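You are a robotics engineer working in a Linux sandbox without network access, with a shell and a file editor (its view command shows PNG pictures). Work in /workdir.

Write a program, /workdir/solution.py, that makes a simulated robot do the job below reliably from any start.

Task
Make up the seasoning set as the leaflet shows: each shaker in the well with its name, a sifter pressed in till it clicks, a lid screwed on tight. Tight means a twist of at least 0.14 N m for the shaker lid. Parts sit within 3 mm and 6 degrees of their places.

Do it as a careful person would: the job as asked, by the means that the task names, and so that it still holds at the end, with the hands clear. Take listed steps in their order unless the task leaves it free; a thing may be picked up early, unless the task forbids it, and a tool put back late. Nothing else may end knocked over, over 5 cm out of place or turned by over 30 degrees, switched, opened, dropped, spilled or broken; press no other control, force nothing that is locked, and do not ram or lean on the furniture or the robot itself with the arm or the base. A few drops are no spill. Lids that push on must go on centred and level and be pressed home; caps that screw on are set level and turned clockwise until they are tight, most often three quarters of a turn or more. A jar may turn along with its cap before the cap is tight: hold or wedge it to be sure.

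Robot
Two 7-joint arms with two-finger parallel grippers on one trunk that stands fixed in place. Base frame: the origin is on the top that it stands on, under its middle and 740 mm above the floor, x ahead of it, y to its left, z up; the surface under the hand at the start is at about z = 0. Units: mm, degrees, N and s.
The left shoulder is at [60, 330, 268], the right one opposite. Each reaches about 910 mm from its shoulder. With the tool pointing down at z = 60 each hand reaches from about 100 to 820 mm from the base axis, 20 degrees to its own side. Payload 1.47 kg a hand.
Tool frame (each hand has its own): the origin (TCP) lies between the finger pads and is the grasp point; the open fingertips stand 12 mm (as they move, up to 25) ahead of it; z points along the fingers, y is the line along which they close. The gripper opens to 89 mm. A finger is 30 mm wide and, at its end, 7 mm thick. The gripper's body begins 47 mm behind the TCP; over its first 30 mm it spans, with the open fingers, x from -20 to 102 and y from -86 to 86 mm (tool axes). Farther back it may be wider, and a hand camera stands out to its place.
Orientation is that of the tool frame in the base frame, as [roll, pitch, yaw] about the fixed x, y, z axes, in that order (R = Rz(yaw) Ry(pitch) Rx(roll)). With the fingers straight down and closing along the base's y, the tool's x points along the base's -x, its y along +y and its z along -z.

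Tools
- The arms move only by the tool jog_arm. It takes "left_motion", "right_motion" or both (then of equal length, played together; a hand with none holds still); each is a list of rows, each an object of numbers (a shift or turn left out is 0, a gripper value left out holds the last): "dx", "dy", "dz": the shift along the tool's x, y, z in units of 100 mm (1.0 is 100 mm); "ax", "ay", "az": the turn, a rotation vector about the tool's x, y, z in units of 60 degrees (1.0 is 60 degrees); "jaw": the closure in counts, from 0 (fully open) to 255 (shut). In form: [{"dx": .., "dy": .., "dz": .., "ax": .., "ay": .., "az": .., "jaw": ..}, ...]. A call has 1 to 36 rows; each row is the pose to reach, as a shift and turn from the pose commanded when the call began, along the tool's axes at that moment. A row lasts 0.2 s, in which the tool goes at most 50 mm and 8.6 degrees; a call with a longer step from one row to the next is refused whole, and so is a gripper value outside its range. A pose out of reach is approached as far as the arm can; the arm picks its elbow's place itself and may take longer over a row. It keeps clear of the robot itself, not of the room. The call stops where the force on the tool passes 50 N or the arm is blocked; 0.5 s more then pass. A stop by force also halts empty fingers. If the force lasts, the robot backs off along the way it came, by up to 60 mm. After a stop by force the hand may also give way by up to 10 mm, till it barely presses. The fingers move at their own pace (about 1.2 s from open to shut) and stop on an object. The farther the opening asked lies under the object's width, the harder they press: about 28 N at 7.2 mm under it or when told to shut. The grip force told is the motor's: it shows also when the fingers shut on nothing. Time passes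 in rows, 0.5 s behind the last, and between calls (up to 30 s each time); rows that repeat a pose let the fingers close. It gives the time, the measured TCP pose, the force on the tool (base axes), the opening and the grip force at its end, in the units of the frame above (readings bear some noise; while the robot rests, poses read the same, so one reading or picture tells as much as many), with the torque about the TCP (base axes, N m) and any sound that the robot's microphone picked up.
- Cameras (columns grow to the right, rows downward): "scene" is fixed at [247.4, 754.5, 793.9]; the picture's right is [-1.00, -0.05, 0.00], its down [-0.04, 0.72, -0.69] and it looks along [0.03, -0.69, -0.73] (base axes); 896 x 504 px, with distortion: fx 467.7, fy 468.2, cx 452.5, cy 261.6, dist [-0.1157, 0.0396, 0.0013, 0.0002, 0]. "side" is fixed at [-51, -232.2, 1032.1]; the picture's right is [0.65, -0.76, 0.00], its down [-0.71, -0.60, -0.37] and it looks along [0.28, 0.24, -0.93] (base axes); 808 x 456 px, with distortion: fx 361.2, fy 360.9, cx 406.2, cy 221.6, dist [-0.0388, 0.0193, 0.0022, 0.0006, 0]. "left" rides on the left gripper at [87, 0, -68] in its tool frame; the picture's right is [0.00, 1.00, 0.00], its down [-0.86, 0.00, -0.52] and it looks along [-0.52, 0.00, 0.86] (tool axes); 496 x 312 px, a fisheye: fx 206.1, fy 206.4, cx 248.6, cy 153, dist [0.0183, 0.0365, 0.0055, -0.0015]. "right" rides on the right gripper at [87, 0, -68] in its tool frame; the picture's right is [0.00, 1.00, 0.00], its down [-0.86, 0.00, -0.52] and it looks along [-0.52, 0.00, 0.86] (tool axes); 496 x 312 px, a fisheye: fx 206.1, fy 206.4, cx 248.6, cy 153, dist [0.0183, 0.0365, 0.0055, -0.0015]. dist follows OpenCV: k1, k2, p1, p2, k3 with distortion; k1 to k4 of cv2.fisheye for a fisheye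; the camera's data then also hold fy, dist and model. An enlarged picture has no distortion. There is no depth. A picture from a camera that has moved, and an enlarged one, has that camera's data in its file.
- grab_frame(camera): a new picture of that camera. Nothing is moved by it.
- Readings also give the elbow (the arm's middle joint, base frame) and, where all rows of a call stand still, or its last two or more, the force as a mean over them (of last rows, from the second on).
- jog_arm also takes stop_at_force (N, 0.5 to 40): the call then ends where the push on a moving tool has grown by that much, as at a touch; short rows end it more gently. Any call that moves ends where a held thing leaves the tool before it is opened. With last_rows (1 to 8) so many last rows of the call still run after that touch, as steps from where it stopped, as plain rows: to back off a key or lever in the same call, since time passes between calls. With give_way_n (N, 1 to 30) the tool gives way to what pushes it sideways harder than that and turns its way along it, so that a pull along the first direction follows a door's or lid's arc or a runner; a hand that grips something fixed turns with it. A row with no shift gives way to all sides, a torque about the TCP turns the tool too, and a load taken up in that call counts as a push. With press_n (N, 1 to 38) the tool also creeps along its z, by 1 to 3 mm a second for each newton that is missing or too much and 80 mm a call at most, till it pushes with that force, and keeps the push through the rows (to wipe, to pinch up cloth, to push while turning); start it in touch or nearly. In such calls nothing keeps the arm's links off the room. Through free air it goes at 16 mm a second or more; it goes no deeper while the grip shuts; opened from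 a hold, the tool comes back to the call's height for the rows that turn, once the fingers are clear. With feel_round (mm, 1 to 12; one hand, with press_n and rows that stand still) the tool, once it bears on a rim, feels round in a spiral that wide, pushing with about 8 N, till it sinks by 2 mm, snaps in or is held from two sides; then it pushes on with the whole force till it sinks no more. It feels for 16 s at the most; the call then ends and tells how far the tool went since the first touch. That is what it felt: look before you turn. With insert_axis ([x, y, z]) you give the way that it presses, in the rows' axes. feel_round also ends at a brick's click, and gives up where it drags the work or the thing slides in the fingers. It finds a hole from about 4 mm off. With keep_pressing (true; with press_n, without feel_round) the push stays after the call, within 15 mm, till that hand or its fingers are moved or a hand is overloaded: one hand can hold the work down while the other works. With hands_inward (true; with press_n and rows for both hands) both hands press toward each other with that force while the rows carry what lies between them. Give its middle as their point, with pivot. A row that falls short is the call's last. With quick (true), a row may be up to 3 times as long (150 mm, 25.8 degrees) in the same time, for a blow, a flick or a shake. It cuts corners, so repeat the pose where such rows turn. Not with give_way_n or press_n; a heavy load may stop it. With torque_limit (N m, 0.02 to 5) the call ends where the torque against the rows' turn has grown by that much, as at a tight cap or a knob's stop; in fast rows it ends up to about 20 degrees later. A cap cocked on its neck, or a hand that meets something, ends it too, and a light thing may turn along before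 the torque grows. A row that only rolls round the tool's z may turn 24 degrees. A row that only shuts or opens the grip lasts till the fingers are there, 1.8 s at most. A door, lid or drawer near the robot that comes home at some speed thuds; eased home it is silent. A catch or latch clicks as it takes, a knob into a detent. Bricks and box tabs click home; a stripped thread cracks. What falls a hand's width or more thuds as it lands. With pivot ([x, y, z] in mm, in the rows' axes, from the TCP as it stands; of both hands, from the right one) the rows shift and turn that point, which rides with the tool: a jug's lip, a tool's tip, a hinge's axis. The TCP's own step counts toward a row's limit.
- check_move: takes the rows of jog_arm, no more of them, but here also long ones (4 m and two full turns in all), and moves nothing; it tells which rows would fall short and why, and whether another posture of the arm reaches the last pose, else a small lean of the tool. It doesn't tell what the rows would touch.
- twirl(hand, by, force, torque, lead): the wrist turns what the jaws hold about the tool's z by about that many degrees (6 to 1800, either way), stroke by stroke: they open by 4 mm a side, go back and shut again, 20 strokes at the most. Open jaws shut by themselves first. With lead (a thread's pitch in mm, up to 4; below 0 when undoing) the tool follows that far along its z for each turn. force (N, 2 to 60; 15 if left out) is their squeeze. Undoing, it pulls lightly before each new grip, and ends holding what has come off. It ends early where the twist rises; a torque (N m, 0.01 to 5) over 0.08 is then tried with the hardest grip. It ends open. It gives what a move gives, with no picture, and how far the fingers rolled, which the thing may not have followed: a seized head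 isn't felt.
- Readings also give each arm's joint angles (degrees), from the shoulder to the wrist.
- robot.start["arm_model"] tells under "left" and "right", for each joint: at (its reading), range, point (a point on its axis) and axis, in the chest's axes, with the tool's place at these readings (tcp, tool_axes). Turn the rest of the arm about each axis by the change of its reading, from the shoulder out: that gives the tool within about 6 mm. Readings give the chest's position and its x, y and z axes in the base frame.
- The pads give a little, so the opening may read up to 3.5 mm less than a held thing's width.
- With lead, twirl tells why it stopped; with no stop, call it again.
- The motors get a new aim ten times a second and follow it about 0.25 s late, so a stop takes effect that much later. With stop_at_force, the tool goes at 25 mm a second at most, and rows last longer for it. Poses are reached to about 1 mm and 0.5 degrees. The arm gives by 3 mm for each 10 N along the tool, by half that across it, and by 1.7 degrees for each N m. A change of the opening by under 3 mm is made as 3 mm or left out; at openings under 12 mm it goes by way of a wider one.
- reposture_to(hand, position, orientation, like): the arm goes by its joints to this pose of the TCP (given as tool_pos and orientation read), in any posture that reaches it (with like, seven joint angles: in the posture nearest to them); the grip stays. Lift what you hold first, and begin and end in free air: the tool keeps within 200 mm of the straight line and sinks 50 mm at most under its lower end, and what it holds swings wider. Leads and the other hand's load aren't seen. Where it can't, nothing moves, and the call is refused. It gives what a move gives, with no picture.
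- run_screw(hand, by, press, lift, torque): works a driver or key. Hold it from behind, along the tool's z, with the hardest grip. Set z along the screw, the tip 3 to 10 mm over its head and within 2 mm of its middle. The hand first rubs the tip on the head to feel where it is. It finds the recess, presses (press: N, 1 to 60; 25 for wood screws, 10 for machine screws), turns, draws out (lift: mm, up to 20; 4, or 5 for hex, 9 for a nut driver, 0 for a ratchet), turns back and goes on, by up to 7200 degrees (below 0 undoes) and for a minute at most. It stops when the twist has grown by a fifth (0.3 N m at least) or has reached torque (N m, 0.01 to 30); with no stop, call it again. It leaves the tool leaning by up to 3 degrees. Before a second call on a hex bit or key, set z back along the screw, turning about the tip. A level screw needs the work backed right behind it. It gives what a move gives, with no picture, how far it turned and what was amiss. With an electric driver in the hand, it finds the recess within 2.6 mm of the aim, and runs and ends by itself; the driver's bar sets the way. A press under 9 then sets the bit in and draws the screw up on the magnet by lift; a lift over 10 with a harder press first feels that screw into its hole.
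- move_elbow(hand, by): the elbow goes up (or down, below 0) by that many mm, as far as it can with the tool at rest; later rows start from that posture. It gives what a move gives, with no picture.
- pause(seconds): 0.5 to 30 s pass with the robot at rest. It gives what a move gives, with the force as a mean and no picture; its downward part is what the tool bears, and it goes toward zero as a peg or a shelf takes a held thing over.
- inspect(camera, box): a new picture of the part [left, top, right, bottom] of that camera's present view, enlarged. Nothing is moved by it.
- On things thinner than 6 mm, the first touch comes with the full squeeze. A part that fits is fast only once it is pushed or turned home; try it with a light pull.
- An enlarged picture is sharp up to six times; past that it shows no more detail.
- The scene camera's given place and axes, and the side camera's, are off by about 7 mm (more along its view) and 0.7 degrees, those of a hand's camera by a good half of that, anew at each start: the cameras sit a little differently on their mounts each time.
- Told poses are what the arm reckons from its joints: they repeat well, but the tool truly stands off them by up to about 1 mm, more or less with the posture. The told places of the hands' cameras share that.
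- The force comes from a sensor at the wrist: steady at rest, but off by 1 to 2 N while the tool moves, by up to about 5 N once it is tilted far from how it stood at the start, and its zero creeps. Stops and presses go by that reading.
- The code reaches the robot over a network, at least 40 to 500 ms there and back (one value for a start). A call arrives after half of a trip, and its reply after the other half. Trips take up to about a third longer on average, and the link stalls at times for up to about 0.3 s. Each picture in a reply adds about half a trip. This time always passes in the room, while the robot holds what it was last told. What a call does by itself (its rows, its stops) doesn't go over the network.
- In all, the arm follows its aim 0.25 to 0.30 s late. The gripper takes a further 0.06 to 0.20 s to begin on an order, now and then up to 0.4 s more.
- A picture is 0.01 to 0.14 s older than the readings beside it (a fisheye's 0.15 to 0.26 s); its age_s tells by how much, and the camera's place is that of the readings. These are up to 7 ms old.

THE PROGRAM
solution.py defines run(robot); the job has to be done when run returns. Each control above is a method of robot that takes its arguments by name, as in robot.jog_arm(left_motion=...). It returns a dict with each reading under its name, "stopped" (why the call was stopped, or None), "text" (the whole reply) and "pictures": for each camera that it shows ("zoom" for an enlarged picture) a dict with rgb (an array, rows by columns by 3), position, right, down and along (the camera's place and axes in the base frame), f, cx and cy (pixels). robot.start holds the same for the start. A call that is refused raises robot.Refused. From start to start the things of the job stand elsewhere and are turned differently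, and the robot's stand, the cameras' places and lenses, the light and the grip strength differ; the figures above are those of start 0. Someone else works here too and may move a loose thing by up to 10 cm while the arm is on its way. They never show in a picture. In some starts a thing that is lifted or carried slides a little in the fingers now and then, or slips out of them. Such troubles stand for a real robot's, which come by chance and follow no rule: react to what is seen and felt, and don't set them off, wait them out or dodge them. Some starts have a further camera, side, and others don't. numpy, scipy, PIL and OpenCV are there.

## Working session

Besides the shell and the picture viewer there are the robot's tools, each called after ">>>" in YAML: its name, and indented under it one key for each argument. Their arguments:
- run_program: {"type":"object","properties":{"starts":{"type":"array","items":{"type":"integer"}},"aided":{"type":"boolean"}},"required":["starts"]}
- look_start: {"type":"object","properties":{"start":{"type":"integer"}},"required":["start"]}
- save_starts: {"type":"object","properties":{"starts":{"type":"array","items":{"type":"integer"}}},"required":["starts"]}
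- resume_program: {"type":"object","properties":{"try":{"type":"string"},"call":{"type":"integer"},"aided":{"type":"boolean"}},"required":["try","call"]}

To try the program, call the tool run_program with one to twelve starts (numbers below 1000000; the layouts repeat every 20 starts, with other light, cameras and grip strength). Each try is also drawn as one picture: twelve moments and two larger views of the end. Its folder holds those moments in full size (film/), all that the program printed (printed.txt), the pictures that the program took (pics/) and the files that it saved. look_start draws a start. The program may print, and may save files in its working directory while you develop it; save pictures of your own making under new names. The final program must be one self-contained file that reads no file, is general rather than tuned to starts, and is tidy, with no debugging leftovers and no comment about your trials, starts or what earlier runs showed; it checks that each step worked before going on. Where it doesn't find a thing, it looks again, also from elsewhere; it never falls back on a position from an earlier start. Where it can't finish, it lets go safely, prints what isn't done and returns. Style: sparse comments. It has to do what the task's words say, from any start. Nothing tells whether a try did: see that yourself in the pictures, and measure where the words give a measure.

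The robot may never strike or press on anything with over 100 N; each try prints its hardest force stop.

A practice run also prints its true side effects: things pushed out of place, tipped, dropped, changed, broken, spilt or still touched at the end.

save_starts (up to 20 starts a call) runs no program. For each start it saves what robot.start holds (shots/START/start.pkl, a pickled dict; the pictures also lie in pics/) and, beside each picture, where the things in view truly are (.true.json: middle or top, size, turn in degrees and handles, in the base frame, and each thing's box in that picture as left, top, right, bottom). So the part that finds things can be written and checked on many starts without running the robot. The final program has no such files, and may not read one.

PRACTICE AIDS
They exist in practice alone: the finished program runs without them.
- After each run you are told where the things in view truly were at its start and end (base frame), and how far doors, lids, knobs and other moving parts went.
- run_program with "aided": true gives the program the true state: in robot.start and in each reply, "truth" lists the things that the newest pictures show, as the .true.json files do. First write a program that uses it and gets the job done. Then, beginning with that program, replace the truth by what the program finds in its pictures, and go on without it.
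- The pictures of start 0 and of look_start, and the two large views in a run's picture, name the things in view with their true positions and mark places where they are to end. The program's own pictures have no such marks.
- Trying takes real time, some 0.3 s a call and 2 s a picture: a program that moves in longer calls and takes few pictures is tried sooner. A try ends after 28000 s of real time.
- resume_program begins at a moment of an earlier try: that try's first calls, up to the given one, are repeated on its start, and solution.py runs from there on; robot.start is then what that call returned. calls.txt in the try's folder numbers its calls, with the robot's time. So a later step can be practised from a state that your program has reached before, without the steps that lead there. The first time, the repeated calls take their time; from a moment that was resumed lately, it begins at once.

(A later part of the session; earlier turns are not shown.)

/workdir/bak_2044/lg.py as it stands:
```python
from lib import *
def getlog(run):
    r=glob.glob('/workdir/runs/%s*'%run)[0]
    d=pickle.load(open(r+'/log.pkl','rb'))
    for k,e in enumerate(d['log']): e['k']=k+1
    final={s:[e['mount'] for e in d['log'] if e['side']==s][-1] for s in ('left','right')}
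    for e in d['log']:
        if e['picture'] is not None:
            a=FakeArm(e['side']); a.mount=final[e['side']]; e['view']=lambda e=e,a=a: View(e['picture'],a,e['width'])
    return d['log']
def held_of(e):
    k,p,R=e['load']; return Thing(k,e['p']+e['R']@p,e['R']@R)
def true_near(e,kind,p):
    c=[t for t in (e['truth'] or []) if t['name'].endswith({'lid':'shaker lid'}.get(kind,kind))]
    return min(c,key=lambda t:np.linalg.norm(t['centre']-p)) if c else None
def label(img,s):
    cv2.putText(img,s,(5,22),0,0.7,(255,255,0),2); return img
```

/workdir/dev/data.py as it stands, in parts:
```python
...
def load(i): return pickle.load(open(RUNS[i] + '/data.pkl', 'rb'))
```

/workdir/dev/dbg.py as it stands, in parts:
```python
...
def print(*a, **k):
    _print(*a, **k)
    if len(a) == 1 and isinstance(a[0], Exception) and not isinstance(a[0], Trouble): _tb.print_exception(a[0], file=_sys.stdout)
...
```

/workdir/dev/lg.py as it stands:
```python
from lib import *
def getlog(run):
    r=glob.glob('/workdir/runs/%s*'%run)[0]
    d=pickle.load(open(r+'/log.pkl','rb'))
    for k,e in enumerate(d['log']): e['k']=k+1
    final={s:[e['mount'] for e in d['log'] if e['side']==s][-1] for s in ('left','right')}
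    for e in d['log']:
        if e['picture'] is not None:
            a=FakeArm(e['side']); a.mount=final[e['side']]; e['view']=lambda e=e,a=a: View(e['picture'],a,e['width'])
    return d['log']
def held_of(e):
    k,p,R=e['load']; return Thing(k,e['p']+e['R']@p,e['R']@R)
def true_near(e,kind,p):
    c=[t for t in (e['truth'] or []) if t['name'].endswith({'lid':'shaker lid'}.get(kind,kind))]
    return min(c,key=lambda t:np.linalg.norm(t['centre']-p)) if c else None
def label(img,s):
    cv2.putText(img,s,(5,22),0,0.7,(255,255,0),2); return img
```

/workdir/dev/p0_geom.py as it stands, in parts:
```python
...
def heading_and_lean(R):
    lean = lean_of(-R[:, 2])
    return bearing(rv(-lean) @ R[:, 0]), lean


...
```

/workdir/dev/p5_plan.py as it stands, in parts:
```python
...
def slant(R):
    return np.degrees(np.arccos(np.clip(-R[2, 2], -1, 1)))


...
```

View /workdir/start0/pics/000_scene.png

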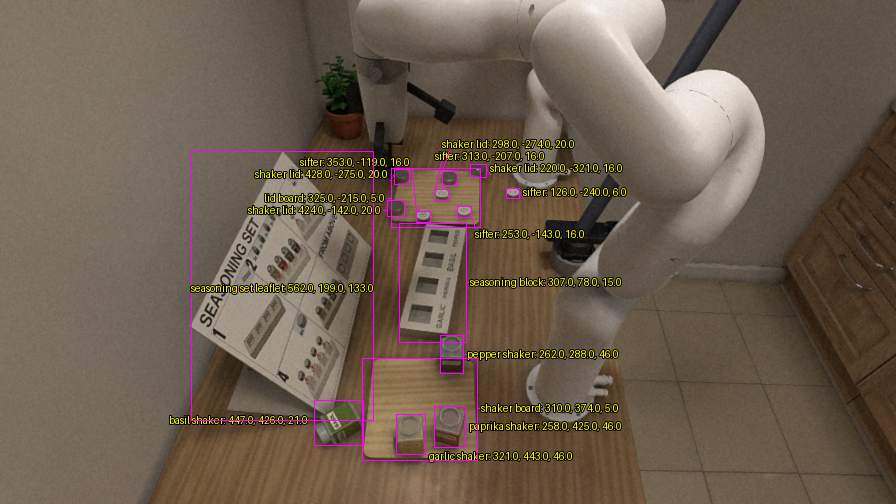

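```bash
cd /workdir/dev; python3 - <<'P'
from lg import *
L=getlog('019_start1')
for e in L[1158:1232]:
    if e['side']!='right': continue
    el=re.findall(r'right_elbow: (\[.*?\])',e['text'])
    A=e['args']
    print(e['k'],e['control'],e['p'],'h%.0f'%heading_and_lean(e['R'])[0],'sl%.0f'%slant(e['R']),'q',np.round(e['q']),'el',el,'like',np.round(A['like']) if 'like' in A else '', np.round(A['position']) if 'position' in A else '',(e['stopped'] or '')[:40], re.findall('leant.*',e['text']))
print(L[1163]['text'])
P
```

```text
1161 reposture_to [ 350.4 -276.5  293.3] h20 sl0 q [  6. -37.   3. 138.   2.  78. -12.] el ['[-72.0, -341.1, 533.9]'] like [  6. -36.   3. 138.   2.  78. -12.] [ 351. -277.  294.]  []
1162 reposture_to [ 260.6 -254.3  287.4] h20 sl0 q [ 11. -55.   6. 149.   5.  86.  -6.] el ['[-148.1, -365.0, 478.1]'] like [ 11. -55.   6. 148.   5.  87.  -6.] [ 260. -254.  288.]  []
1163 reposture_to [ 169.7 -231.5  282.3] h46 sl4 q [ 13. -77.  16. 154.  13.  99. -27.] el ['[-211.1, -376.9, 383.0]'] like [ 11. -78.  17. 154.  14.  99. -28.] [ 170. -231.  282.]  []
1164 reposture_to [ 150.1 -233.5  340.8] h50 sl10 q [ 31. -70.  -2. 144.   9. 106. -17.] el ['[-159.0, -465.0, 418.1]'] like [169. -87. -25. 150. -26. 126.  58.] [  80. -209.  276.] stopped (right hand): the arm was blocke ['leant on something, up to 307 N']
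1165 pause [ 150.1 -233.4  340.8] h50 sl10 q [ 31. -70.  -2. 144.   9. 106. -17.] el ['[-159.0, -465.0, 418.1]'] like    []
1166 reposture_to [ 150.1 -233.4  340.8] h50 sl10 q [ 31. -70.  -2. 144.   9. 106. -17.] el ['[-159.0, -465.0, 418.1]'] like [ 10. -85.  22. 152.  24. 110. -58.] [ 113. -196.  286.]  []
1167 reposture_to [ 120.8 -194.7  299.3] h76 sl4 q [ 10. -82.  19. 150.  24. 109. -55.] el ['[-223.0, -361.1, 356.0]'] like [ 11. -82.  18. 151.  23. 108. -54.] [ 120. -195.  299.]  []
1168 reposture_to [ 114.3 -213.   348. ] h70 sl7 q [ 31. -76.   7. 144.  13. 107. -32.] el ['[-176.0, -466.1, 386.8]'] like [168. -91. -30. 152. -35. 120.  52.] [  75. -168.  258.] stopped (right hand): the arm was blocke ['leant on something, up to 150 N']
1169 pause [ 114.3 -213.   347.8] h69 sl7 q [ 31. -76.   7. 144.  13. 107. -32.] el ['[-175.9, -466.1, 387.9]'] like    []
1170 reposture_to [ 114.3 -213.   347.8] h69 sl7 q [ 31. -76.   7. 144.  13. 107. -32.] el ['[-175.9, -466.1, 387.9]'] like [ 10. -95.  21. 149.  26. 117. -78.] [  75. -195.  305.]  []
1171 reposture_to [  76.9 -186.1  322.1] h97 sl5 q [ 12. -86.  19. 146.  26. 116. -71.] el ['[-225.8, -371.9, 338.9]'] like [ 10. -86.  19. 145.  26. 117. -72.] [  77. -186.  322.]  []
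1172 reposture_to [  76.9 -186.1  322.1] h97 sl5 q [ 12. -86.  19. 146.  26. 116. -71.] el ['[-225.8, -371.9, 338.9]'] like [ 14. -94.  25. 147.  33. 122. -92.] [  28. -173.  296.]  []
1173 reposture_to [  76.7 -185.8  330.2] h97 sl5 q [ 11. -85.  18. 144.  26. 117. -71.] el ['[-225.1, -367.9, 343.8]'] like [  8. -86.  18. 144.  26. 118. -74.] [  77. -186.  330.]  []
1174 reposture_to [  22.  -180.2  329.7] h131 sl2 q [ 14. -90.  22. 141.  29. 124. -98.] el ['[-228.1, -383.3, 319.0]'] like [  10.  -91.   21.  140.   30.  126. -102.] [  22. -180.  330.]  []
1175 reposture_to [  73.5 -180.1  375.1] h120 sl8 q [ 39. -75.  15. 138.  16. 108. -70.] el ['[-156.1, -491.0, 394.0]'] like [168. -69. -18. 143. -17. 105.  -8.] [ -35. -196.  330.] stopped (right hand): the arm was blocke ['leant on something, up to 106 N']
1176 pause [  73.3 -180.2  374.7] h120 sl8 q [ 40. -75.  15. 138.  16. 108. -70.] el ['[-156.1, -491.0, 394.0]'] like    ['leant on something, up to 19 N']
1177 reposture_to [  73.3 -180.2  374.7] h120 sl8 q [ 40. -75.  15. 138.  16. 108. -70.] el ['[-156.1, -491.0, 394.0]'] like [  9. -87.  26. 149.  29. 116. -72.] [  78. -178.  285.]  ['leant on something, up to 19 N']
1178 reposture_to [ 108.  -181.4  255.6] h67 sl7 q [  9. -80.  26. 155.  29. 109. -46.] el ['[-219.1, -353.0, 367.9]'] like [ 10. -79.  25. 155.  29. 109. -46.] [ 107. -182.  256.]  ['leant on something, up to 20 N']
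1179 reposture_to [ 141.7 -191.2  138. ] h15 sl20 q [ 10. -54.  35. 166.  31.  86.   4.] el ['[-154.0, -338.0, 475.0]'] like [ 11. -54.  34. 166.  31.  85.   4.] [ 141. -191.  138.]  []
1180 pause [ 141.7 -191.2  138.2] h15 sl20 q [ 10. -54.  35. 166.  31.  86.   3.] el ['[-154.0, -338.0, 475.0]'] like    []
1181 inspect [ 141.7 -191.2  138.2] h15 sl20 q [ 10. -54.  35. 166.  31.  86.   3.] el [] like    []
1182 reposture_to [ 142.1 -190.9  175.1] h15 sl20 q [ 11. -56.  30. 162.  27.  92.   5.] el ['[-158.8, -345.1, 469.1]'] like [ 10. -57.  31. 161.  28.  93.   4.] [ 142. -191.  175.]  []
1183 reposture_to [ 142.1 -190.9  175.1] h15 sl20 q [ 11. -56.  30. 162.  27.  92.   5.] el ['[-158.8, -345.1, 469.1]'] like [ 11. -86.  44. 163.  41. 107. -38.] [  92. -172.  175.]  []
1184 reposture_to [ 142. -191.  220.] h15 sl20 q [ 11. -57.  25. 155.  23.  99.   6.] el ['[-157.9, -351.0, 468.9]'] like [ 10. -57.  26. 155.  24.  99.   6.] [ 142. -191.  220.]  []
1185 reposture_to [ 142. -191.  220.] h15 sl20 q [ 11. -57.  25. 155.  23.  99.   6.] el ['[-157.9, -351.0, 468.9]'] like [ 10. -87.  36. 157.  33. 114. -38.] [  80. -183.  220.]  []
1186 reposture_to [ 142.1 -191.1  270.1] h15 sl20 q [ 11. -56.  22. 147.  20. 106.   8.] el ['[-153.9, -351.0, 474.0]'] like [ 11. -55.  21. 147.  20. 106.   8.] [ 142. -191.  270.]  []
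1187 reposture_to [  96.7 -164.2  269.8] h55 sl13 q [ 10. -70.  29. 149.  29. 111. -30.] el ['[-200.1, -350.1, 411.0]'] like [ 10. -70.  29. 149.  29. 111. -30.] [  97. -165.  270.]  []
1188 reposture_to [  43.6 -153.1  269.8] h95 sl6 q [ 12. -86.  32. 149.  36. 119. -65.] el ['[-228.9, -363.1, 331.9]'] like [ 11. -87.  31. 149.  36. 120. -66.] [  43. -153.  270.]  []
1189 reposture_to [  60.9 -198.5  336.3] h88 sl7 q [ 35. -74.  13. 143.  19. 114. -42.] el ['[-164.0, -474.0, 400.2]'] like [168. -76. -28. 152. -28. 101.  20.] [ -14. -160.  270.] stopped (right hand): the arm was blocke ['leant on something, up to 230 N']
1190 pause [  60.9 -198.5  336.2] h88 sl7 q [ 35. -74.  13. 143.  19. 114. -42.] el ['[-164.0, -474.0, 400.2]'] like    []
1191 reposture_to [  67.8 -197.   338.7] h89 sl6 q [ 36. -73.  13. 142.  18. 113. -43.] el ['[-162.1, -474.9, 403.0]'] like [167. -77. -30. 151. -30. 102.  32.] [   3. -147.  270.] stopped (right hand): the arm was blocke ['leant on something, up to 47 N']
1192 pause [  67.8 -197.   338.6] h89 sl6 q [ 36. -73.  13. 142.  18. 113. -43.] el ['[-162.0, -474.8, 403.9]'] like    []
1193 reposture_to [  81.6 -162.4  237.8] h74 sl12 q [  7. -80.  38. 151.  34. 114. -51.] el ['[-222.9, -334.1, 359.0]'] like [  9. -80.  37. 152.  33. 113. -50.] [  81. -163.  238.]  []
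1194 reposture_to [  94.6 -129.1  138. ] h60 sl20 q [ 11. -58.  59. 155.  41.  91. -26.] el ['[-180.0, -328.9, 445.2]'] like [ 11. -59.  59. 155.  41.  91. -26.] [  94. -129.  138.]  []
1195 pause [  94.6 -129.4  137.7] h60 sl20 q [ 11. -59.  59. 155.  41.  91. -26.] el ['[-181.1, -330.1, 442.9]'] like    []
1196 inspect [  94.6 -129.4  137.7] h60 sl20 q [ 11. -59.  59. 155.  41.  91. -26.] el [] like    []
1197 reposture_to [  95.  -129.3  175.7] h60 sl20 q [ 11. -60.  53. 151.  36.  97. -26.] el ['[-183.0, -333.2, 440.0]'] like [ 10. -60.  53. 151.  36.  97. -26.] [  95. -129.  175.]  []
1198 reposture_to [  71.5 -153.6  175.5] h60 sl20 q [ 10. -74.  53. 155.  40. 108. -31.] el ['[-217.0, -338.9, 377.0]'] like [ 11. -73.  52. 155.  39. 107. -30.] [  71. -154.  175.]  []
1199 reposture_to [  71.5 -153.6  175.5] h60 sl20 q [ 10. -74.  53. 155.  40. 108. -31.] el ['[-217.0, -338.9, 377.0]'] like [-17.  92. 129. 159. -39. 111.  64.] [  47. -179.  175.]  []
1200 reposture_to [  71.5 -153.6  175.5] h60 sl20 q [ 10. -74.  53. 155.  40. 108. -31.] el ['[-217.0, -338.9, 377.0]'] like [ 10. -85.  52. 156.  42. 116. -34.] [  52. -168.  175.]  []
1201 reposture_to [  76.  -155.2  136.5] h118 sl33 q [ 19. -37.  52. 154.  28.  89. -72.] el ['[-96.1, -339.1, 521.0]'] like [ 16. -40.  54. 154.  30.  90. -74.] [  76. -156.  137.]  []
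1202 reposture_to [  80.2 -157.7   98.2] h175 sl47 q [  22.   -5.   47.  150.   14.   80. -116.] el ['[53.9, -291.0, 563.1]'] like [  24.   -5.   45.  150.   14.   80. -116.] [  80. -158.   98.]  []
1203 reposture_to [  84.4 -160.4   59.9] h-127 sl60 q [   5.   31.   58.  142.   -8.   81. -154.] el ['[230.0, -271.1, 505.0]'] like [   6.   30.   57.  142.   -7.   81. -154.] [  84. -161.   60.]  []
1204 pause [  84.9 -160.1   59.6] h-127 sl60 q [   5.   31.   58.  142.   -8.   81. -153.] el ['[230.0, -270.2, 505.0]'] like    []
1205 jog_arm [  84.9 -160.1   59.6] h-127 sl60 q [   5.   31.   58.  142.   -8.   81. -153.] el ['[230.0, -270.2, 505.0]'] like    []
1206 inspect [  84.9 -160.1   59.6] h-127 sl60 q [   5.   31.   58.  142.   -8.   81. -153.] el [] like    []
1207 jog_arm [  53.1 -200.7   30.7] h-127 sl60 q [   4.   32.   57.  151.  -10.   72. -152.] el ['[233.9, -271.9, 501.9]'] like    []
1208 jog_arm [  49.4 -204.7   27.3] h-127 sl60 q [   5.   32.   56.  152.  -10.   71. -152.] el ['[235.9, -271.0, 500.9]'] like    []
1209 jog_arm [  49.5 -204.7   27.3] h-127 sl60 q [   5.   32.   56.  152.  -10.   71. -152.] el ['[235.9, -271.0, 500.9]'] like    []
1210 jog_arm [  49.8 -204.2   72.7] h-127 sl60 q [  -6.   21.   71.  153.   -1.   78. -157.] el ['[187.0, -294.0, 535.1]'] like    []
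1211 reposture_to [  88.2 -192.8   73.9] h-166 sl45 q [  18.   -9.   53.  156.   11.   74. -133.] el ['[32.0, -294.9, 562.1]'] like [  16.  -10.   55.  157.   12.   75. -134.] [  88. -193.   74.]  []
1212 reposture_to [ 125.6 -181.    75.9] h155 sl32 q [ 21. -27.  56. 161.  15.  68. -98.] el ['[-55.8, -326.9, 542.0]'] like [ 20. -27.  57. 161.  16.  68. -98.] [ 125. -181.   76.]  []
1213 reposture_to [ 163.4 -169.3   77.1] h116 sl27 q [ 19. -47.  67. 167.  27.  61. -65.] el ['[-146.0, -348.9, 482.1]'] like [ 17. -50.  70. 166.  30.  63. -68.] [ 163. -170.   77.]  []
1214 reposture_to [ 163.4 -169.3   77.1] h116 sl27 q [ 19. -47.  67. 167.  27.  61. -65.] el ['[-146.0, -348.9, 482.1]'] like [  21.   31.   75.  155.  118.  -66. -106.] [ 201. -158.   78.]  []
1215 reposture_to [ 163.4 -169.3   77.1] h116 sl27 q [ 19. -47.  67. 167.  27.  61. -65.] el ['[-146.0, -348.9, 482.1]'] like [  22.   29.   73.  153.  118.  -65. -108.] [ 206. -153.   79.]  []
1216 reposture_to [ 178.  -160.9   78. ] h116 sl27 q [ 15. -42.  66. 165.  22.  58. -64.] el ['[-128.0, -331.0, 499.0]'] like [ 17. -41.  65. 165.  20.  57. -62.] [ 178. -161.   78.]  []
1217 reposture_to [ 193.6 -153.8   78.3] h116 sl27 q [ 21. -29.  54. 164.   5.  53. -52.] el ['[-63.8, -331.9, 538.0]'] like [ 19. -31.  56. 164.   7.  53. -54.] [ 193. -154.   79.]  []
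1218 reposture_to [ 209.6 -147.4   79.3] h116 sl27 q [ 16. -26.  55. 162.   1.  52. -52.] el ['[-52.1, -318.1, 544.0]'] like [ 14. -28.  57. 162.   3.  52. -54.] [ 209. -148.   79.]  []
1219 reposture_to [ 209.6 -147.4   79.3] h116 sl27 q [ 16. -26.  55. 162.   1.  52. -52.] el ['[-52.1, -318.1, 544.0]'] like [ 14. -49.  75. 170.  25.  41. -22.] [ 226. -142.   80.]  []
1220 reposture_to [ 209.6 -147.4   79.3] h116 sl27 q [ 16. -26.  55. 162.   1.  52. -52.] el ['[-52.1, -318.1, 544.0]'] like [ 13. -44.  71. 170.  17.  38. -18.] [ 237. -143.   80.]  []
1221 reposture_to [ 210.1 -138.5   79.4] h117 sl9 q [ 16. -36.  49. 167.  26.  47. -79.] el ['[-87.8, -329.9, 525.8]'] like [ 17. -35.  48. 167.  25.  47. -78.] [ 210. -138.   80.]  []
1222 reposture_to [ 209.5 -129.5   80.2] h118 sl8 q [  14.  -37.   41.  170.   45.   47. -102.] el ['[-89.0, -332.0, 526.3]'] like [  14.  -37.   41.  170.   45.   47. -102.] [ 210. -129.   80.]  []
1223 reposture_to [ 209.3 -120.8   80.2] h118 sl26 q [  17.  -30.   25.  171.   55.   48. -122.] el ['[-46.8, -338.9, 546.0]'] like [  15.  -30.   27.  171.   56.   49. -122.] [ 209. -120.   81.]  []
1224 reposture_to [ 208.6 -111.4   80.4] h119 sl43 q [  15.  -19.   13.  169.   63.   55. -142.] el ['[12.0, -331.1, 562.1]'] like [  14.  -19.   14.  169.   63.   55. -142.] [ 208. -111.   81.]  []
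1225 reposture_to [ 207.5 -102.    81.1] h120 sl60 q [  -8.   -4.   24.  164.   67.   68. -160.] el ['[91.9, -313.2, 562.9]'] like [ -10.   -4.   26.  164.   67.   68. -160.] [ 207. -102.   81.]  []
1226 pause [ 207.6 -102.1   81.1] h120 sl60 q [  -8.   -4.   24.  164.   67.   68. -160.] el ['[91.9, -313.1, 564.0]'] like    []
1227 jog_arm [ 206.1 -100.7   44.4] h120 sl60 q [  -7.    7.   24.  162.   70.   60. -166.] el ['[146.8, -319.9, 551.8]'] like    []
1228 jog_arm [ 207.1 -102.1   37.6] h120 sl60 q [  -8.   10.   24.  162.   70.   59. -168.] el ['[158.0, -320.9, 549.2]'] like   stopped in row 7 (right hand): the force []
1229 jog_arm [ 206.9 -102.1   37.5] h120 sl60 q [  -8.   10.   24.  162.   70.   59. -168.] el ['[158.0, -320.9, 549.2]'] like    []
1230 jog_arm [ 234.7 -151.2   69.9] h120 sl60 q [ -14.    2.   17.  160.   56.   68. -162.] el ['[124.0, -329.9, 558.9]'] like    []
1231 reposture_to [ 302.7 -200.6  147.2] h87 sl40 q [  -7.  -18.    8.  153.   38.   72. -108.] el ['[22.0, -317.8, 563.1]'] like [  -8.  -18.    9.  153.   39.   72. -108.] [ 303. -201.  147.]  []
1232 reposture_to [ 372.4 -250.1  223.1] h53 sl20 q [ -3. -22.   5. 139.  20.  73. -60.] el ['[0.2, -322.1, 558.9]'] like [ -4. -22.   6. 139.  20.  74. -60.] [ 372. -250.  223.]  []
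time: 1803.9
left_tool_pos: [330.1, 559.7, 300.4]
left_orientation: [-179.9, -0.1, 29.9]
left_wrist_force: [-1.3, -0.2, 0.7]
left_wrist_torque: [0.03, -0.22, 0.02]
left_gripper_width: 54.0
left_gripper_force: 0.1
left_joint angles: [-26.5, -24.9, -11.4, 128.5, -5.0, 75.9, -5.7]
left_elbow: [-13.0, 305.0, 556.1]
right_tool_pos: [150.1, -233.5, 340.8]
right_orientation: [-170.5, -3.0, 50.2]
right_wrist_force: [-0.1, -0.4, -0.2]
right_wrist_torque: [0.07, -0.01, -0.01]
right_gripper_width: 88.8
right_gripper_force: 0.0
right_joint angles: [31.3, -69.9, -1.7, 144.4, 8.7, 105.6, -17.3]
right_elbow: [-159.0, -465.0, 418.1]
the right forearm leant on something, up to 307 N
chest position: [0.0, -0.2, 268.0]
chest axes: [[1.0, 0.0, 0.0], [0.0, 1.0, 0.0], [0.0, 0.0, 1.0]]
hardest press of base, trunk or arm so far: 299 N
stops so far: 1
stopped (right hand): the arm was blocked (forearm on something outside); the commanded pose is now the measured one
```

```bash
cd /workdir/dev; cat > t_jumps.py <<'P'
from lg import *
import os
rows=[]
for r in sorted(glob.glob('/workdir/runs/01[6-9]_*')+glob.glob('/workdir/runs/02*')):
    if not os.path.exists(r+'/log.pkl'): continue
    L=pickle.load(open(r+'/log.pkl','rb'))['log']; last={}
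    for k,e in enumerate(L):
        s=e['side']
        if e['control']=='reposture_to' and s in last:
            like=np.array(e['args']['like']); moved=np.linalg.norm(e['p']-e['args']['position'])<5
            rows.append((os.path.basename(r),k+1,s,last[s],like,moved,e['q']))
        last[s]=e['q']
ch=np.array([np.abs(r[4]-r[3]) for r in rows]); ok=np.array([r[5] for r in rows])
print(len(rows),ok.sum())
for p in (50,90,99,99.8,100): print(p,np.percentile(ch[ok],p,axis=0).round())
print('large or failed:')
for r,c in zip(rows,ch):
    if c[:6].max()>55 or not r[5] or np.abs(r[6]-r[4]).max()>25: print(r[0],r[1],r[2][0],r[3].round(),r[4].round(),'OK' if r[5] else 'FAIL', r[6].round() if r[5] and np.abs(r[6]-r[4]).max()>15 else '')
P
python3 t_jumps.py | cut -c1-200 | head -120
```

```text
4179 4098
50 [ 9.  6.  4.  5.  2.  4. 30.]
90 [22. 16. 17. 16. 10. 13. 82.]
99 [42. 27. 42. 28. 23. 28. 91.]
99.8 [62. 35. 64. 35. 36. 41. 98.]
100 [ 89.  91.  90.  48. 100. 139. 108.]
large or failed:
017_start0 220 l [-54. -25.  49. 160.  25.  24. 106.] [-59. -25.  75. 170.  49.  -4.  54.] FAIL 
017_start0 221 l [-54. -25.  49. 160.  25.  24. 106.] [-56. -26.  68. 170.  43.  -0.  72.] FAIL 
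017_start0 222 l [-54. -25.  49. 160.  25.  24. 106.] [-56. -26.  68. 170.  43.  -0.  72.] FAIL 
017_start0 230 l [-52. -24.  47. 160.  21.  23.  98.] [-59. -24.  74. 170.  47.  -5.  50.] FAIL 
017_start0 231 l [-52. -24.  47. 160.  21.  23.  98.] [-57. -25.  68. 170.  41.  -1.  66.] FAIL 
017_start0 240 l [-55. -20.  46. 158.  15.  23.  60.] [-62. -24.  75. 170.  44.  -6.  32.] FAIL 
017_start0 244 l [-59. -23.  65. 168.  31.   5.  52.] [ -1.  12.  26. 169.  65. -48.  14.] OK 
017_start0 245 l [ -0.  12.  25. 169.  65. -47.  14.] [ 33.  38.  -0. 168.  61. -72.  26.] FAIL 
017_start0 246 l [ -0.  12.  25. 169.  65. -47.  14.] [-44. -37.  37. 171.  26.  16.  16.] OK 
017_start0 274 r [ 50.  16.  10. 156. -33. -41.   4.] [ 76.  -9. -21. 148.  64.  20. -76.] OK 
017_start0 301 r [ 40.   9.  32. 106.  -5.  66.  14.] [ 21.  10.  54. 109.  -9.  66. -72.] FAIL 
017_start0 308 r [ -27.   20.  116.  117.  -19.   73. -144.] [  16.  -14.   41.  119.   10.   72. -132.] OK 
017_start0 327 l [ 19. -91. -23. 174.   6.  88. 106.] [-105.  -47.   73.  178. -115.  -77.  170.] FAIL 
017_start0 330 l [ 25. -87. -20. 165.   8.  90. 112.] [-105.  -47.   73.  178. -115.  -77.  170.] FAIL 
017_start0 332 l [ 16. -93. -27. 178.   2.  87. 104.] [-104.  -56.   69.  177. -119.  -87.  170.] FAIL 
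017_start0 360 l [  95.  -46.  -51.  175.  -48.   29. -105.] [  65.  -16.  -39.  169. -118.  -19. -122.] OK 
017_start0 368 l [ 106.  -19.  -72.  164. -120.   -8. -116.] [  17.  -20.   19.  160. -120.  -35. -104.] OK 
017_start0 370 l [ -27.  -13.   41.  154. -120.  -45. -123.] [ -88.  -18.   83.  147. -120.  -58. -140.] OK 
017_start0 371 l [ -86.  -14.   82.  147. -122.  -55. -137.] [-118.   75.   96.  158.  -37.   54. -158.] FAIL 
017_start0 374 l [ -48.  -14.   80.  148. -107.  -40. -118.] [ 14.   6.  31. 162. -54. -34. -78.] FAIL 
017_start0 395 l [  66.   62. -103.  128. -120.  -82.  116.] [ 37. -29. -35. 149. -20.  57.  16.] OK 
017_start0 666 r [ 25.  -3.  -1. 137.  -0.  47.  84.] [-30.   1.  57. 133.  -1.  47.  -2.] OK [ 27.   1.   1. 133.  -0.  47.  -2.]
017_start0 669 r [ 27.   0.   1. 133.  -0.  47.  -3.] [-55.  -0.  82. 140.   0.  40. -88.] OK [ 26.   0.   1. 140.   0.  41. -88.]
017_start13 91 r [ 69.   6.   6. 108. -22.  63.  84.] [ 88.   1. -19. 114.  -7.  52.  28.] OK [ 63.   1.   6. 114.  -7.  52.  28.]
017_start3 302 l [  47.  -16.  -15.  148.   -5.   47. -134.] [  47.  -16.  -15.  149.   -6.   47. -138.] FAIL 
017_start3 333 l [ 15.  -6.   5. 122.   0.  63.  65.] [ 86.  -1. -59. 123.  -1.  58.   2.] OK [ 65.  -0. -38. 123.  -0.  58.   1.]
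017_start3 508 r [-44.  -0.  78. 138.   1.  42. -51.] [ 12.  13.  35. 121. -10.  48. -82.] OK 
017_start3 566 r [ 10. -81.  12. 174.  11.  87.  14.] [ -76.  -78.   62.  173. -120.  -82.  114.] FAIL 
017_start3 569 r [  8. -78.  10. 166.   9.  92.  14.] [ -76.  -78.   62.  173. -120.  -82.  114.] FAIL 
017_start3 572 r [  9. -74.   7. 157.   7.  97.   0.] [ -76.  -80.   62.  173. -119.  -83.   98.] FAIL 
017_start3 574 r [ 11. -80.  10. 173.   9.  87.   1.] [ -76.  -80.   62.  173. -119.  -83.   98.] FAIL 
018_start16 240 l [  21.    6.   23.  123.   -2.   52. -124.] [ -15.   -2.   42.  125.    1.   56. -104.] OK [  13.   -1.   14.  125.    1.   56. -104.]
018_start16 335 l [  80.   -1.  -49.  132.   17.   62. -139.] [  51.    0.  -20.  133.   18.   60. -140.] OK [  80.    0.  -49.  133.   18.   60. -140.]
018_start16 350 l [ 72.   2. -45. 131.   2.  48. -94.] [109.  -1. -82. 133.  -1.  48.  -2.] OK [ 68.  -0. -41. 133.   0.  48.  -3.]
018_start16 351 l [ 68.  -0. -41. 133.   0.  48.  -3.] [124.  10. -99. 134.  13.  48.  76.] OK 
018_start16 375 l [  8. -44.  32. 170.  25.  36.  22.] [ 95. -50. -35. 171. 119. -56. -84.] FAIL 
018_start2 315 l [ 48.   6.   8. 109.  -1.  65.  26.] [-16.   0.  73. 123.  -0.  57.  80.] OK [ -0.   0.  58. 123.  -0.  57.  80.]
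018_start8 291 l [132.  33. -57. 128.   3.  96. 151.] [ 64. -10.   2. 149. -18.  91. 152.] OK 
018_start8 347 r [  6. -31.  26. 165.  12.  34.  60.] [ -2. -50.  54. 174.  46.  30. 118.] FAIL 
018_start8 348 r [  6. -31.  26. 165.  12.  34.  60.] [ -4. -47.  56. 171.  33.  32. 136.] FAIL 
018_start8 349 r [  6. -31.  26. 165.  12.  34.  60.] [ -2. -50.  54. 174.  46.  30. 118.] FAIL 
018_start8 350 r [  6. -31.  26. 165.  12.  34.  60.] [ -4. -47.  56. 171.  33.  32. 136.] FAIL 
018_start8 399 r [ 75.  -6.  -4. 134.  -1.  52. -79.] [ 133.  -14.  -59.  135.  -15.   53. -156.] OK 
018_start8 402 r [ 130.  -13.  -56.  135.  -14.   53. -157.] [ 41. -16.  22. 145.   8.  50. -92.] OK 
018_start8 448 r [-35. -22.  95.  94.  22.  85. 148.] [37. 13. 40. 87. -2. 86. 72.] OK 
018_start9 253 l [ 66.  22.   6. 105.  -3.  54.  88.] [-19.   0.  83. 129.  -0.  51.  82.] OK 
018_start9 281 r [-25.  36.  82. 148.   7.  -8. -48.] [ 35.  33.  36. 144. -15. -51. -18.] OK 
018_start9 297 r [ 42.  20.  35.  88. -12.  76. 108.] [-18. -17.  85. 108.  18.  74. 152.] OK 
018_start9 308 r [ 83.  -4.  -4. 104.  -0.  79. -86.] [111.   1. -36.  99.   1.  80.   0.] OK [78.  1. -2. 99.  0. 80.  0.]
018_start9 363 l [ 34.   4.  25. 129.  -2.  47.   0.] [ 61.  -1.   1. 134.   0.  47. -88.] OK [ 34.  -1.  28. 134.   1.  46. -88.]
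019_start1 274 l [ -5.   2. -10. 152.   8.   6. -10.] [-61.   0.  44. 155.   8.   5. -10.] OK [ -6.   0. -10. 155.   9.   5. -11.]
019_start1 276 l [-52.  -2.  37. 157.  18.   5. -19.] [-75.  -0.  54. 148.  24.  29. -80.] OK [-50.  -0.  28. 148.  23.  28. -80.]
019_start1 439 l [  79.  -12.   -2.  113.   -1.   79. -110.] [ 93.  -3.   4. 104. -10.  77. -92.] FAIL 
019_start1 528 r [110.   0. -56. 118.   0.  62.  36.] [ 51. -13. -11. 127.  -3.  66.  24.] OK 
019_start1 1164 r [ 13. -77.  16. 154.  13.  99. -27.] [169. -87. -25. 150. -26. 126.  58.] FAIL 
019_start1 1166 r [ 31. -70.  -2. 144.   9. 106. -17.] [ 10. -85.  22. 152.  24. 110. -58.] FAIL 
019_start1 1168 r [ 10. -82.  19. 150.  24. 109. -55.] [168. -91. -30. 152. -35. 120.  52.] FAIL 
019_start1 1170 r [ 31. -76.   7. 144.  13. 107. -32.] [ 10. -95.  21. 149.  26. 117. -78.] FAIL 
019_start1 1172 r [ 12. -86.  19. 146.  26. 116. -71.] [ 14. -94.  25. 147.  33. 122. -92.] FAIL 
019_start1 1175 r [ 14. -90.  22. 141.  29. 124. -98.] [168. -69. -18. 143. -17. 105.  -8.] FAIL 
019_start1 1177 r [ 40. -75.  15. 138.  16. 108. -70.] [  9. -87.  26. 149.  29. 116. -72.] FAIL 
019_start1 1183 r [ 11. -56.  30. 162.  27.  92.   5.] [ 11. -86.  44. 163.  41. 107. -38.] FAIL 
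019_start1 1185 r [ 11. -57.  25. 155.  23.  99.   6.] [ 10. -87.  36. 157.  33. 114. -38.] FAIL 
019_start1 1189 r [ 12. -86.  32. 149.  36. 119. -65.] [168. -76. -28. 152. -28. 101.  20.] FAIL 
019_start1 1191 r [ 35. -74.  13. 143.  19. 114. -42.] [167. -77. -30. 151. -30. 102.  32.] FAIL 
019_start1 1199 r [ 10. -74.  53. 155.  40. 108. -31.] [-17.  92. 129. 159. -39. 111.  64.] FAIL 
019_start1 1200 r [ 10. -74.  53. 155.  40. 108. -31.] [ 10. -85.  52. 156.  42. 116. -34.] FAIL 
019_start1 1214 r [ 19. -47.  67. 167.  27.  61. -65.] [  21.   31.   75.  155.  118.  -66. -106.] FAIL 
019_start1 1215 r [ 19. -47.  67. 167.  27.  61. -65.] [  22.   29.   73.  153.  118.  -65. -108.] FAIL 
019_start1 1219 r [ 16. -26.  55. 162.   1.  52. -52.] [ 14. -49.  75. 170.  25.  41. -22.] FAIL 
019_start1 1220 r [ 16. -26.  55. 162.   1.  52. -52.] [ 13. -44.  71. 170.  17.  38. -18.] FAIL 
019_start1 1475 r [  96.   -7. -105.  140.  -28.   20. -150.] [ 34. -15. -33. 135. -15.  49. -82.] OK 
019_start1 1666 r [  16.   -2.   -4.  135.  -28.   39. -102.] [  60.   -5.  -63.  142.  -22.   22. -150.] OK 
019_start5 482 r [  -6.    4.    2.  137.  -30.   27. -114.] [ -19.   14.   16.  116.   -5.   51. -136.] FAIL 
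019_start5 485 r [ -20.   12.   16.  117.   -5.   50. -136.] [ -27.   14.   23.  117.   -7.   51. -150.] FAIL 
019_start5 946 r [ 12. -69.  66. 161.  44.  88. -57.] [ 12. -91.  56. 174.  49. 101. -48.] FAIL 
019_start5 948 r [ 13. -70.  60. 158.  38.  92. -57.] [  9. -86.  46. 171.  40. 101. -34.] FAIL 
019_start5 950 r [ 13. -70.  54. 155.  33.  96. -57.] [  9. -81.  35. 167.  31. 101. -18.] FAIL 
019_start5 953 r [ 10. -76.  25. 161.  24. 103.  -1.] [ 10. -84.  51. 178.  50.  95.  -8.] FAIL 
019_start5 954 r [ 10. -76.  25. 161.  24. 103.  -1.] [  9. -83.  37. 170.  36. 101.  -4.] FAIL 
019_start5 955 r [ 10. -76.  25. 161.  24. 103.  -1.] [  8. -86.  55. 173.  49.  98. -36.] FAIL 
019_start5 956 r [ 10. -76.  25. 161.  24. 103.  -1.] [ 10. -85.  45. 166.  35. 102. -38.] FAIL 
019_start5 957 r [ 10. -76.  25. 161.  24. 103.  -1.] [  9. -86.  51. 175.  47.  98. -22.] FAIL 
019_start5 959 r [ 10. -72.  20. 152.  20. 108.   0.] [ 11. -76.  30. 150.  21. 108. -56.] FAIL 
019_start5 1004 r [ 12. -57.  20. 166.  13.  75. -31.] [ 12. -91.  57. 173.  49. 102. -48.] FAIL 
019_start5 1006 r [ 10. -69.  38. 170.  30.  83. -32.] [  9. -89.  55. 174.  49. 101. -36.] FAIL 
019_start5 1008 r [ 10. -69.  32. 166.  25.  88. -32.] [  9. -81.  35. 167.  32. 101. -18.] FAIL 
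019_start5 1011 r [ 11. -76.  25. 161.  24. 103.  -1.] [ 10. -84.  52. 178.  50.  95.  -8.] FAIL 
019_start5 1013 r [ 10. -72.  21. 152.  20. 108.   1.] [  9. -81.  32. 150.  23. 110. -72.] FAIL 
019_start5 1015 r [ 12. -77.  32. 164.  28. 100. -14.] [ 10. -83.  54. 173.  48.  96. -34.] FAIL 
019_start5 1017 r [ 11. -76.  28. 160.  25. 103. -14.] [  9. -83.  45. 154.  27. 108. -72.] FAIL 
019_start5 1018 r [ 11. -76.  28. 160.  25. 103. -14.] [  8. -86.  51. 175.  47.  99. -22.] FAIL 
019_start5 1020 r [ 15. -88.  50. 169.  42. 100. -58.] [ 17. -90.  63. 174.  54.  98. -58.] FAIL 
019_start5 1026 r [ 10. -56.  24. 146.  18. 107.  88.] [-30. -66.  43. 141.  25. 123. 152.] FAIL 
019_start5 1046 l [  50.   -3.   42.  110.    2.   72. -134.] [ 87.  12.  21.  95. -15.  75. -98.] FAIL 
019_start5 1047 l [  50.   -3.   42.  110.    2.   72. -134.] [  84.    9.   23.  100.  -14.   70. -106.] FAIL 
019_start5 1048 l [  50.   -3.   42.  110.    2.   72. -134.] [  17.    1.   88.  121.  -21.   46. -122.] FAIL 
019_start5 1049 l [  50.   -3.   42.  110.    2.   72. -134.] [  71.    4.   39.  119.  -26.   52. -100.] FAIL 
019_start5 1050 l [  50.   -3.   42.  110.    2.   72. -134.] [  77.    8.   27.  100.   -4.   73. -120.] FAIL 
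019_start5 1052 l [  89.    7.   18.  103.   -9.   71. -106.] [109.  20.   8.  89. -16.  74. -84.] FAIL 
019_start5 1067 l [ 110.   -3.   -5.  103.   -0.   79. -120.] [ 121.   -1.  -16.  117.   -0.   64. -120.] FAIL 
019_start5 1068 l [ 110.   -3.   -5.  103.   -0.   79. -120.] [ 122.   -0.  -14.  117.  -11.   62. -104.] FAIL 
019_start5 1072 l [ 109.    3.   -3.  113.   -0.   64. -104.] [ 93.  -5.  -1. 119.  -0.  66. -88.] FAIL 
019_start5 1190 r [ 13. -69.  60. 158.  38.  92. -57.] [ 10. -89.  49. 170.  41. 103. -48.] FAIL 
019_start5 1192 r [ 13. -69.  54. 155.  33.  96. -57.] [ 10. -82.  38. 166.  32. 102. -32.] FAIL 
019_start5 1195 r [ 11. -76.  25. 161.  24. 103.  -1.] [ 10. -84.  51. 178.  50.  95.  -8.] FAIL 
019_start5 1196 r [ 11. -76.  25. 161.  24. 103.  -1.] [  9. -86.  51. 175.  47.  98. -22.] FAIL 
019_start5 1228 r [ 12. -57.  20. 166.  13.  75. -31.] [ 12. -91.  57. 173.  49. 102. -48.] FAIL 
019_start5 1230 r [ 10. -68.  38. 170.  30.  82. -32.] [  9. -89.  55. 174.  49. 101. -36.] FAIL 
019_start5 1232 r [ 10. -69.  32. 166.  25.  87. -31.] [  9. -84.  42. 165.  35. 102. -46.] FAIL 
019_start5 1235 r [  7. -78.  33. 158.  27. 104. -32.] [ 11. -83.  58. 175.  52.  94. -34.] FAIL 
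019_start5 1236 r [  7. -78.  33. 158.  27. 104. -32.] [  8. -81.  47. 176.  45.  94.  -8.] FAIL 
019_start5 1238 r [ 14. -87.  50. 169.  42. 100. -58.] [ 17. -90.  63. 174.  55.  98. -58.] FAIL 
```

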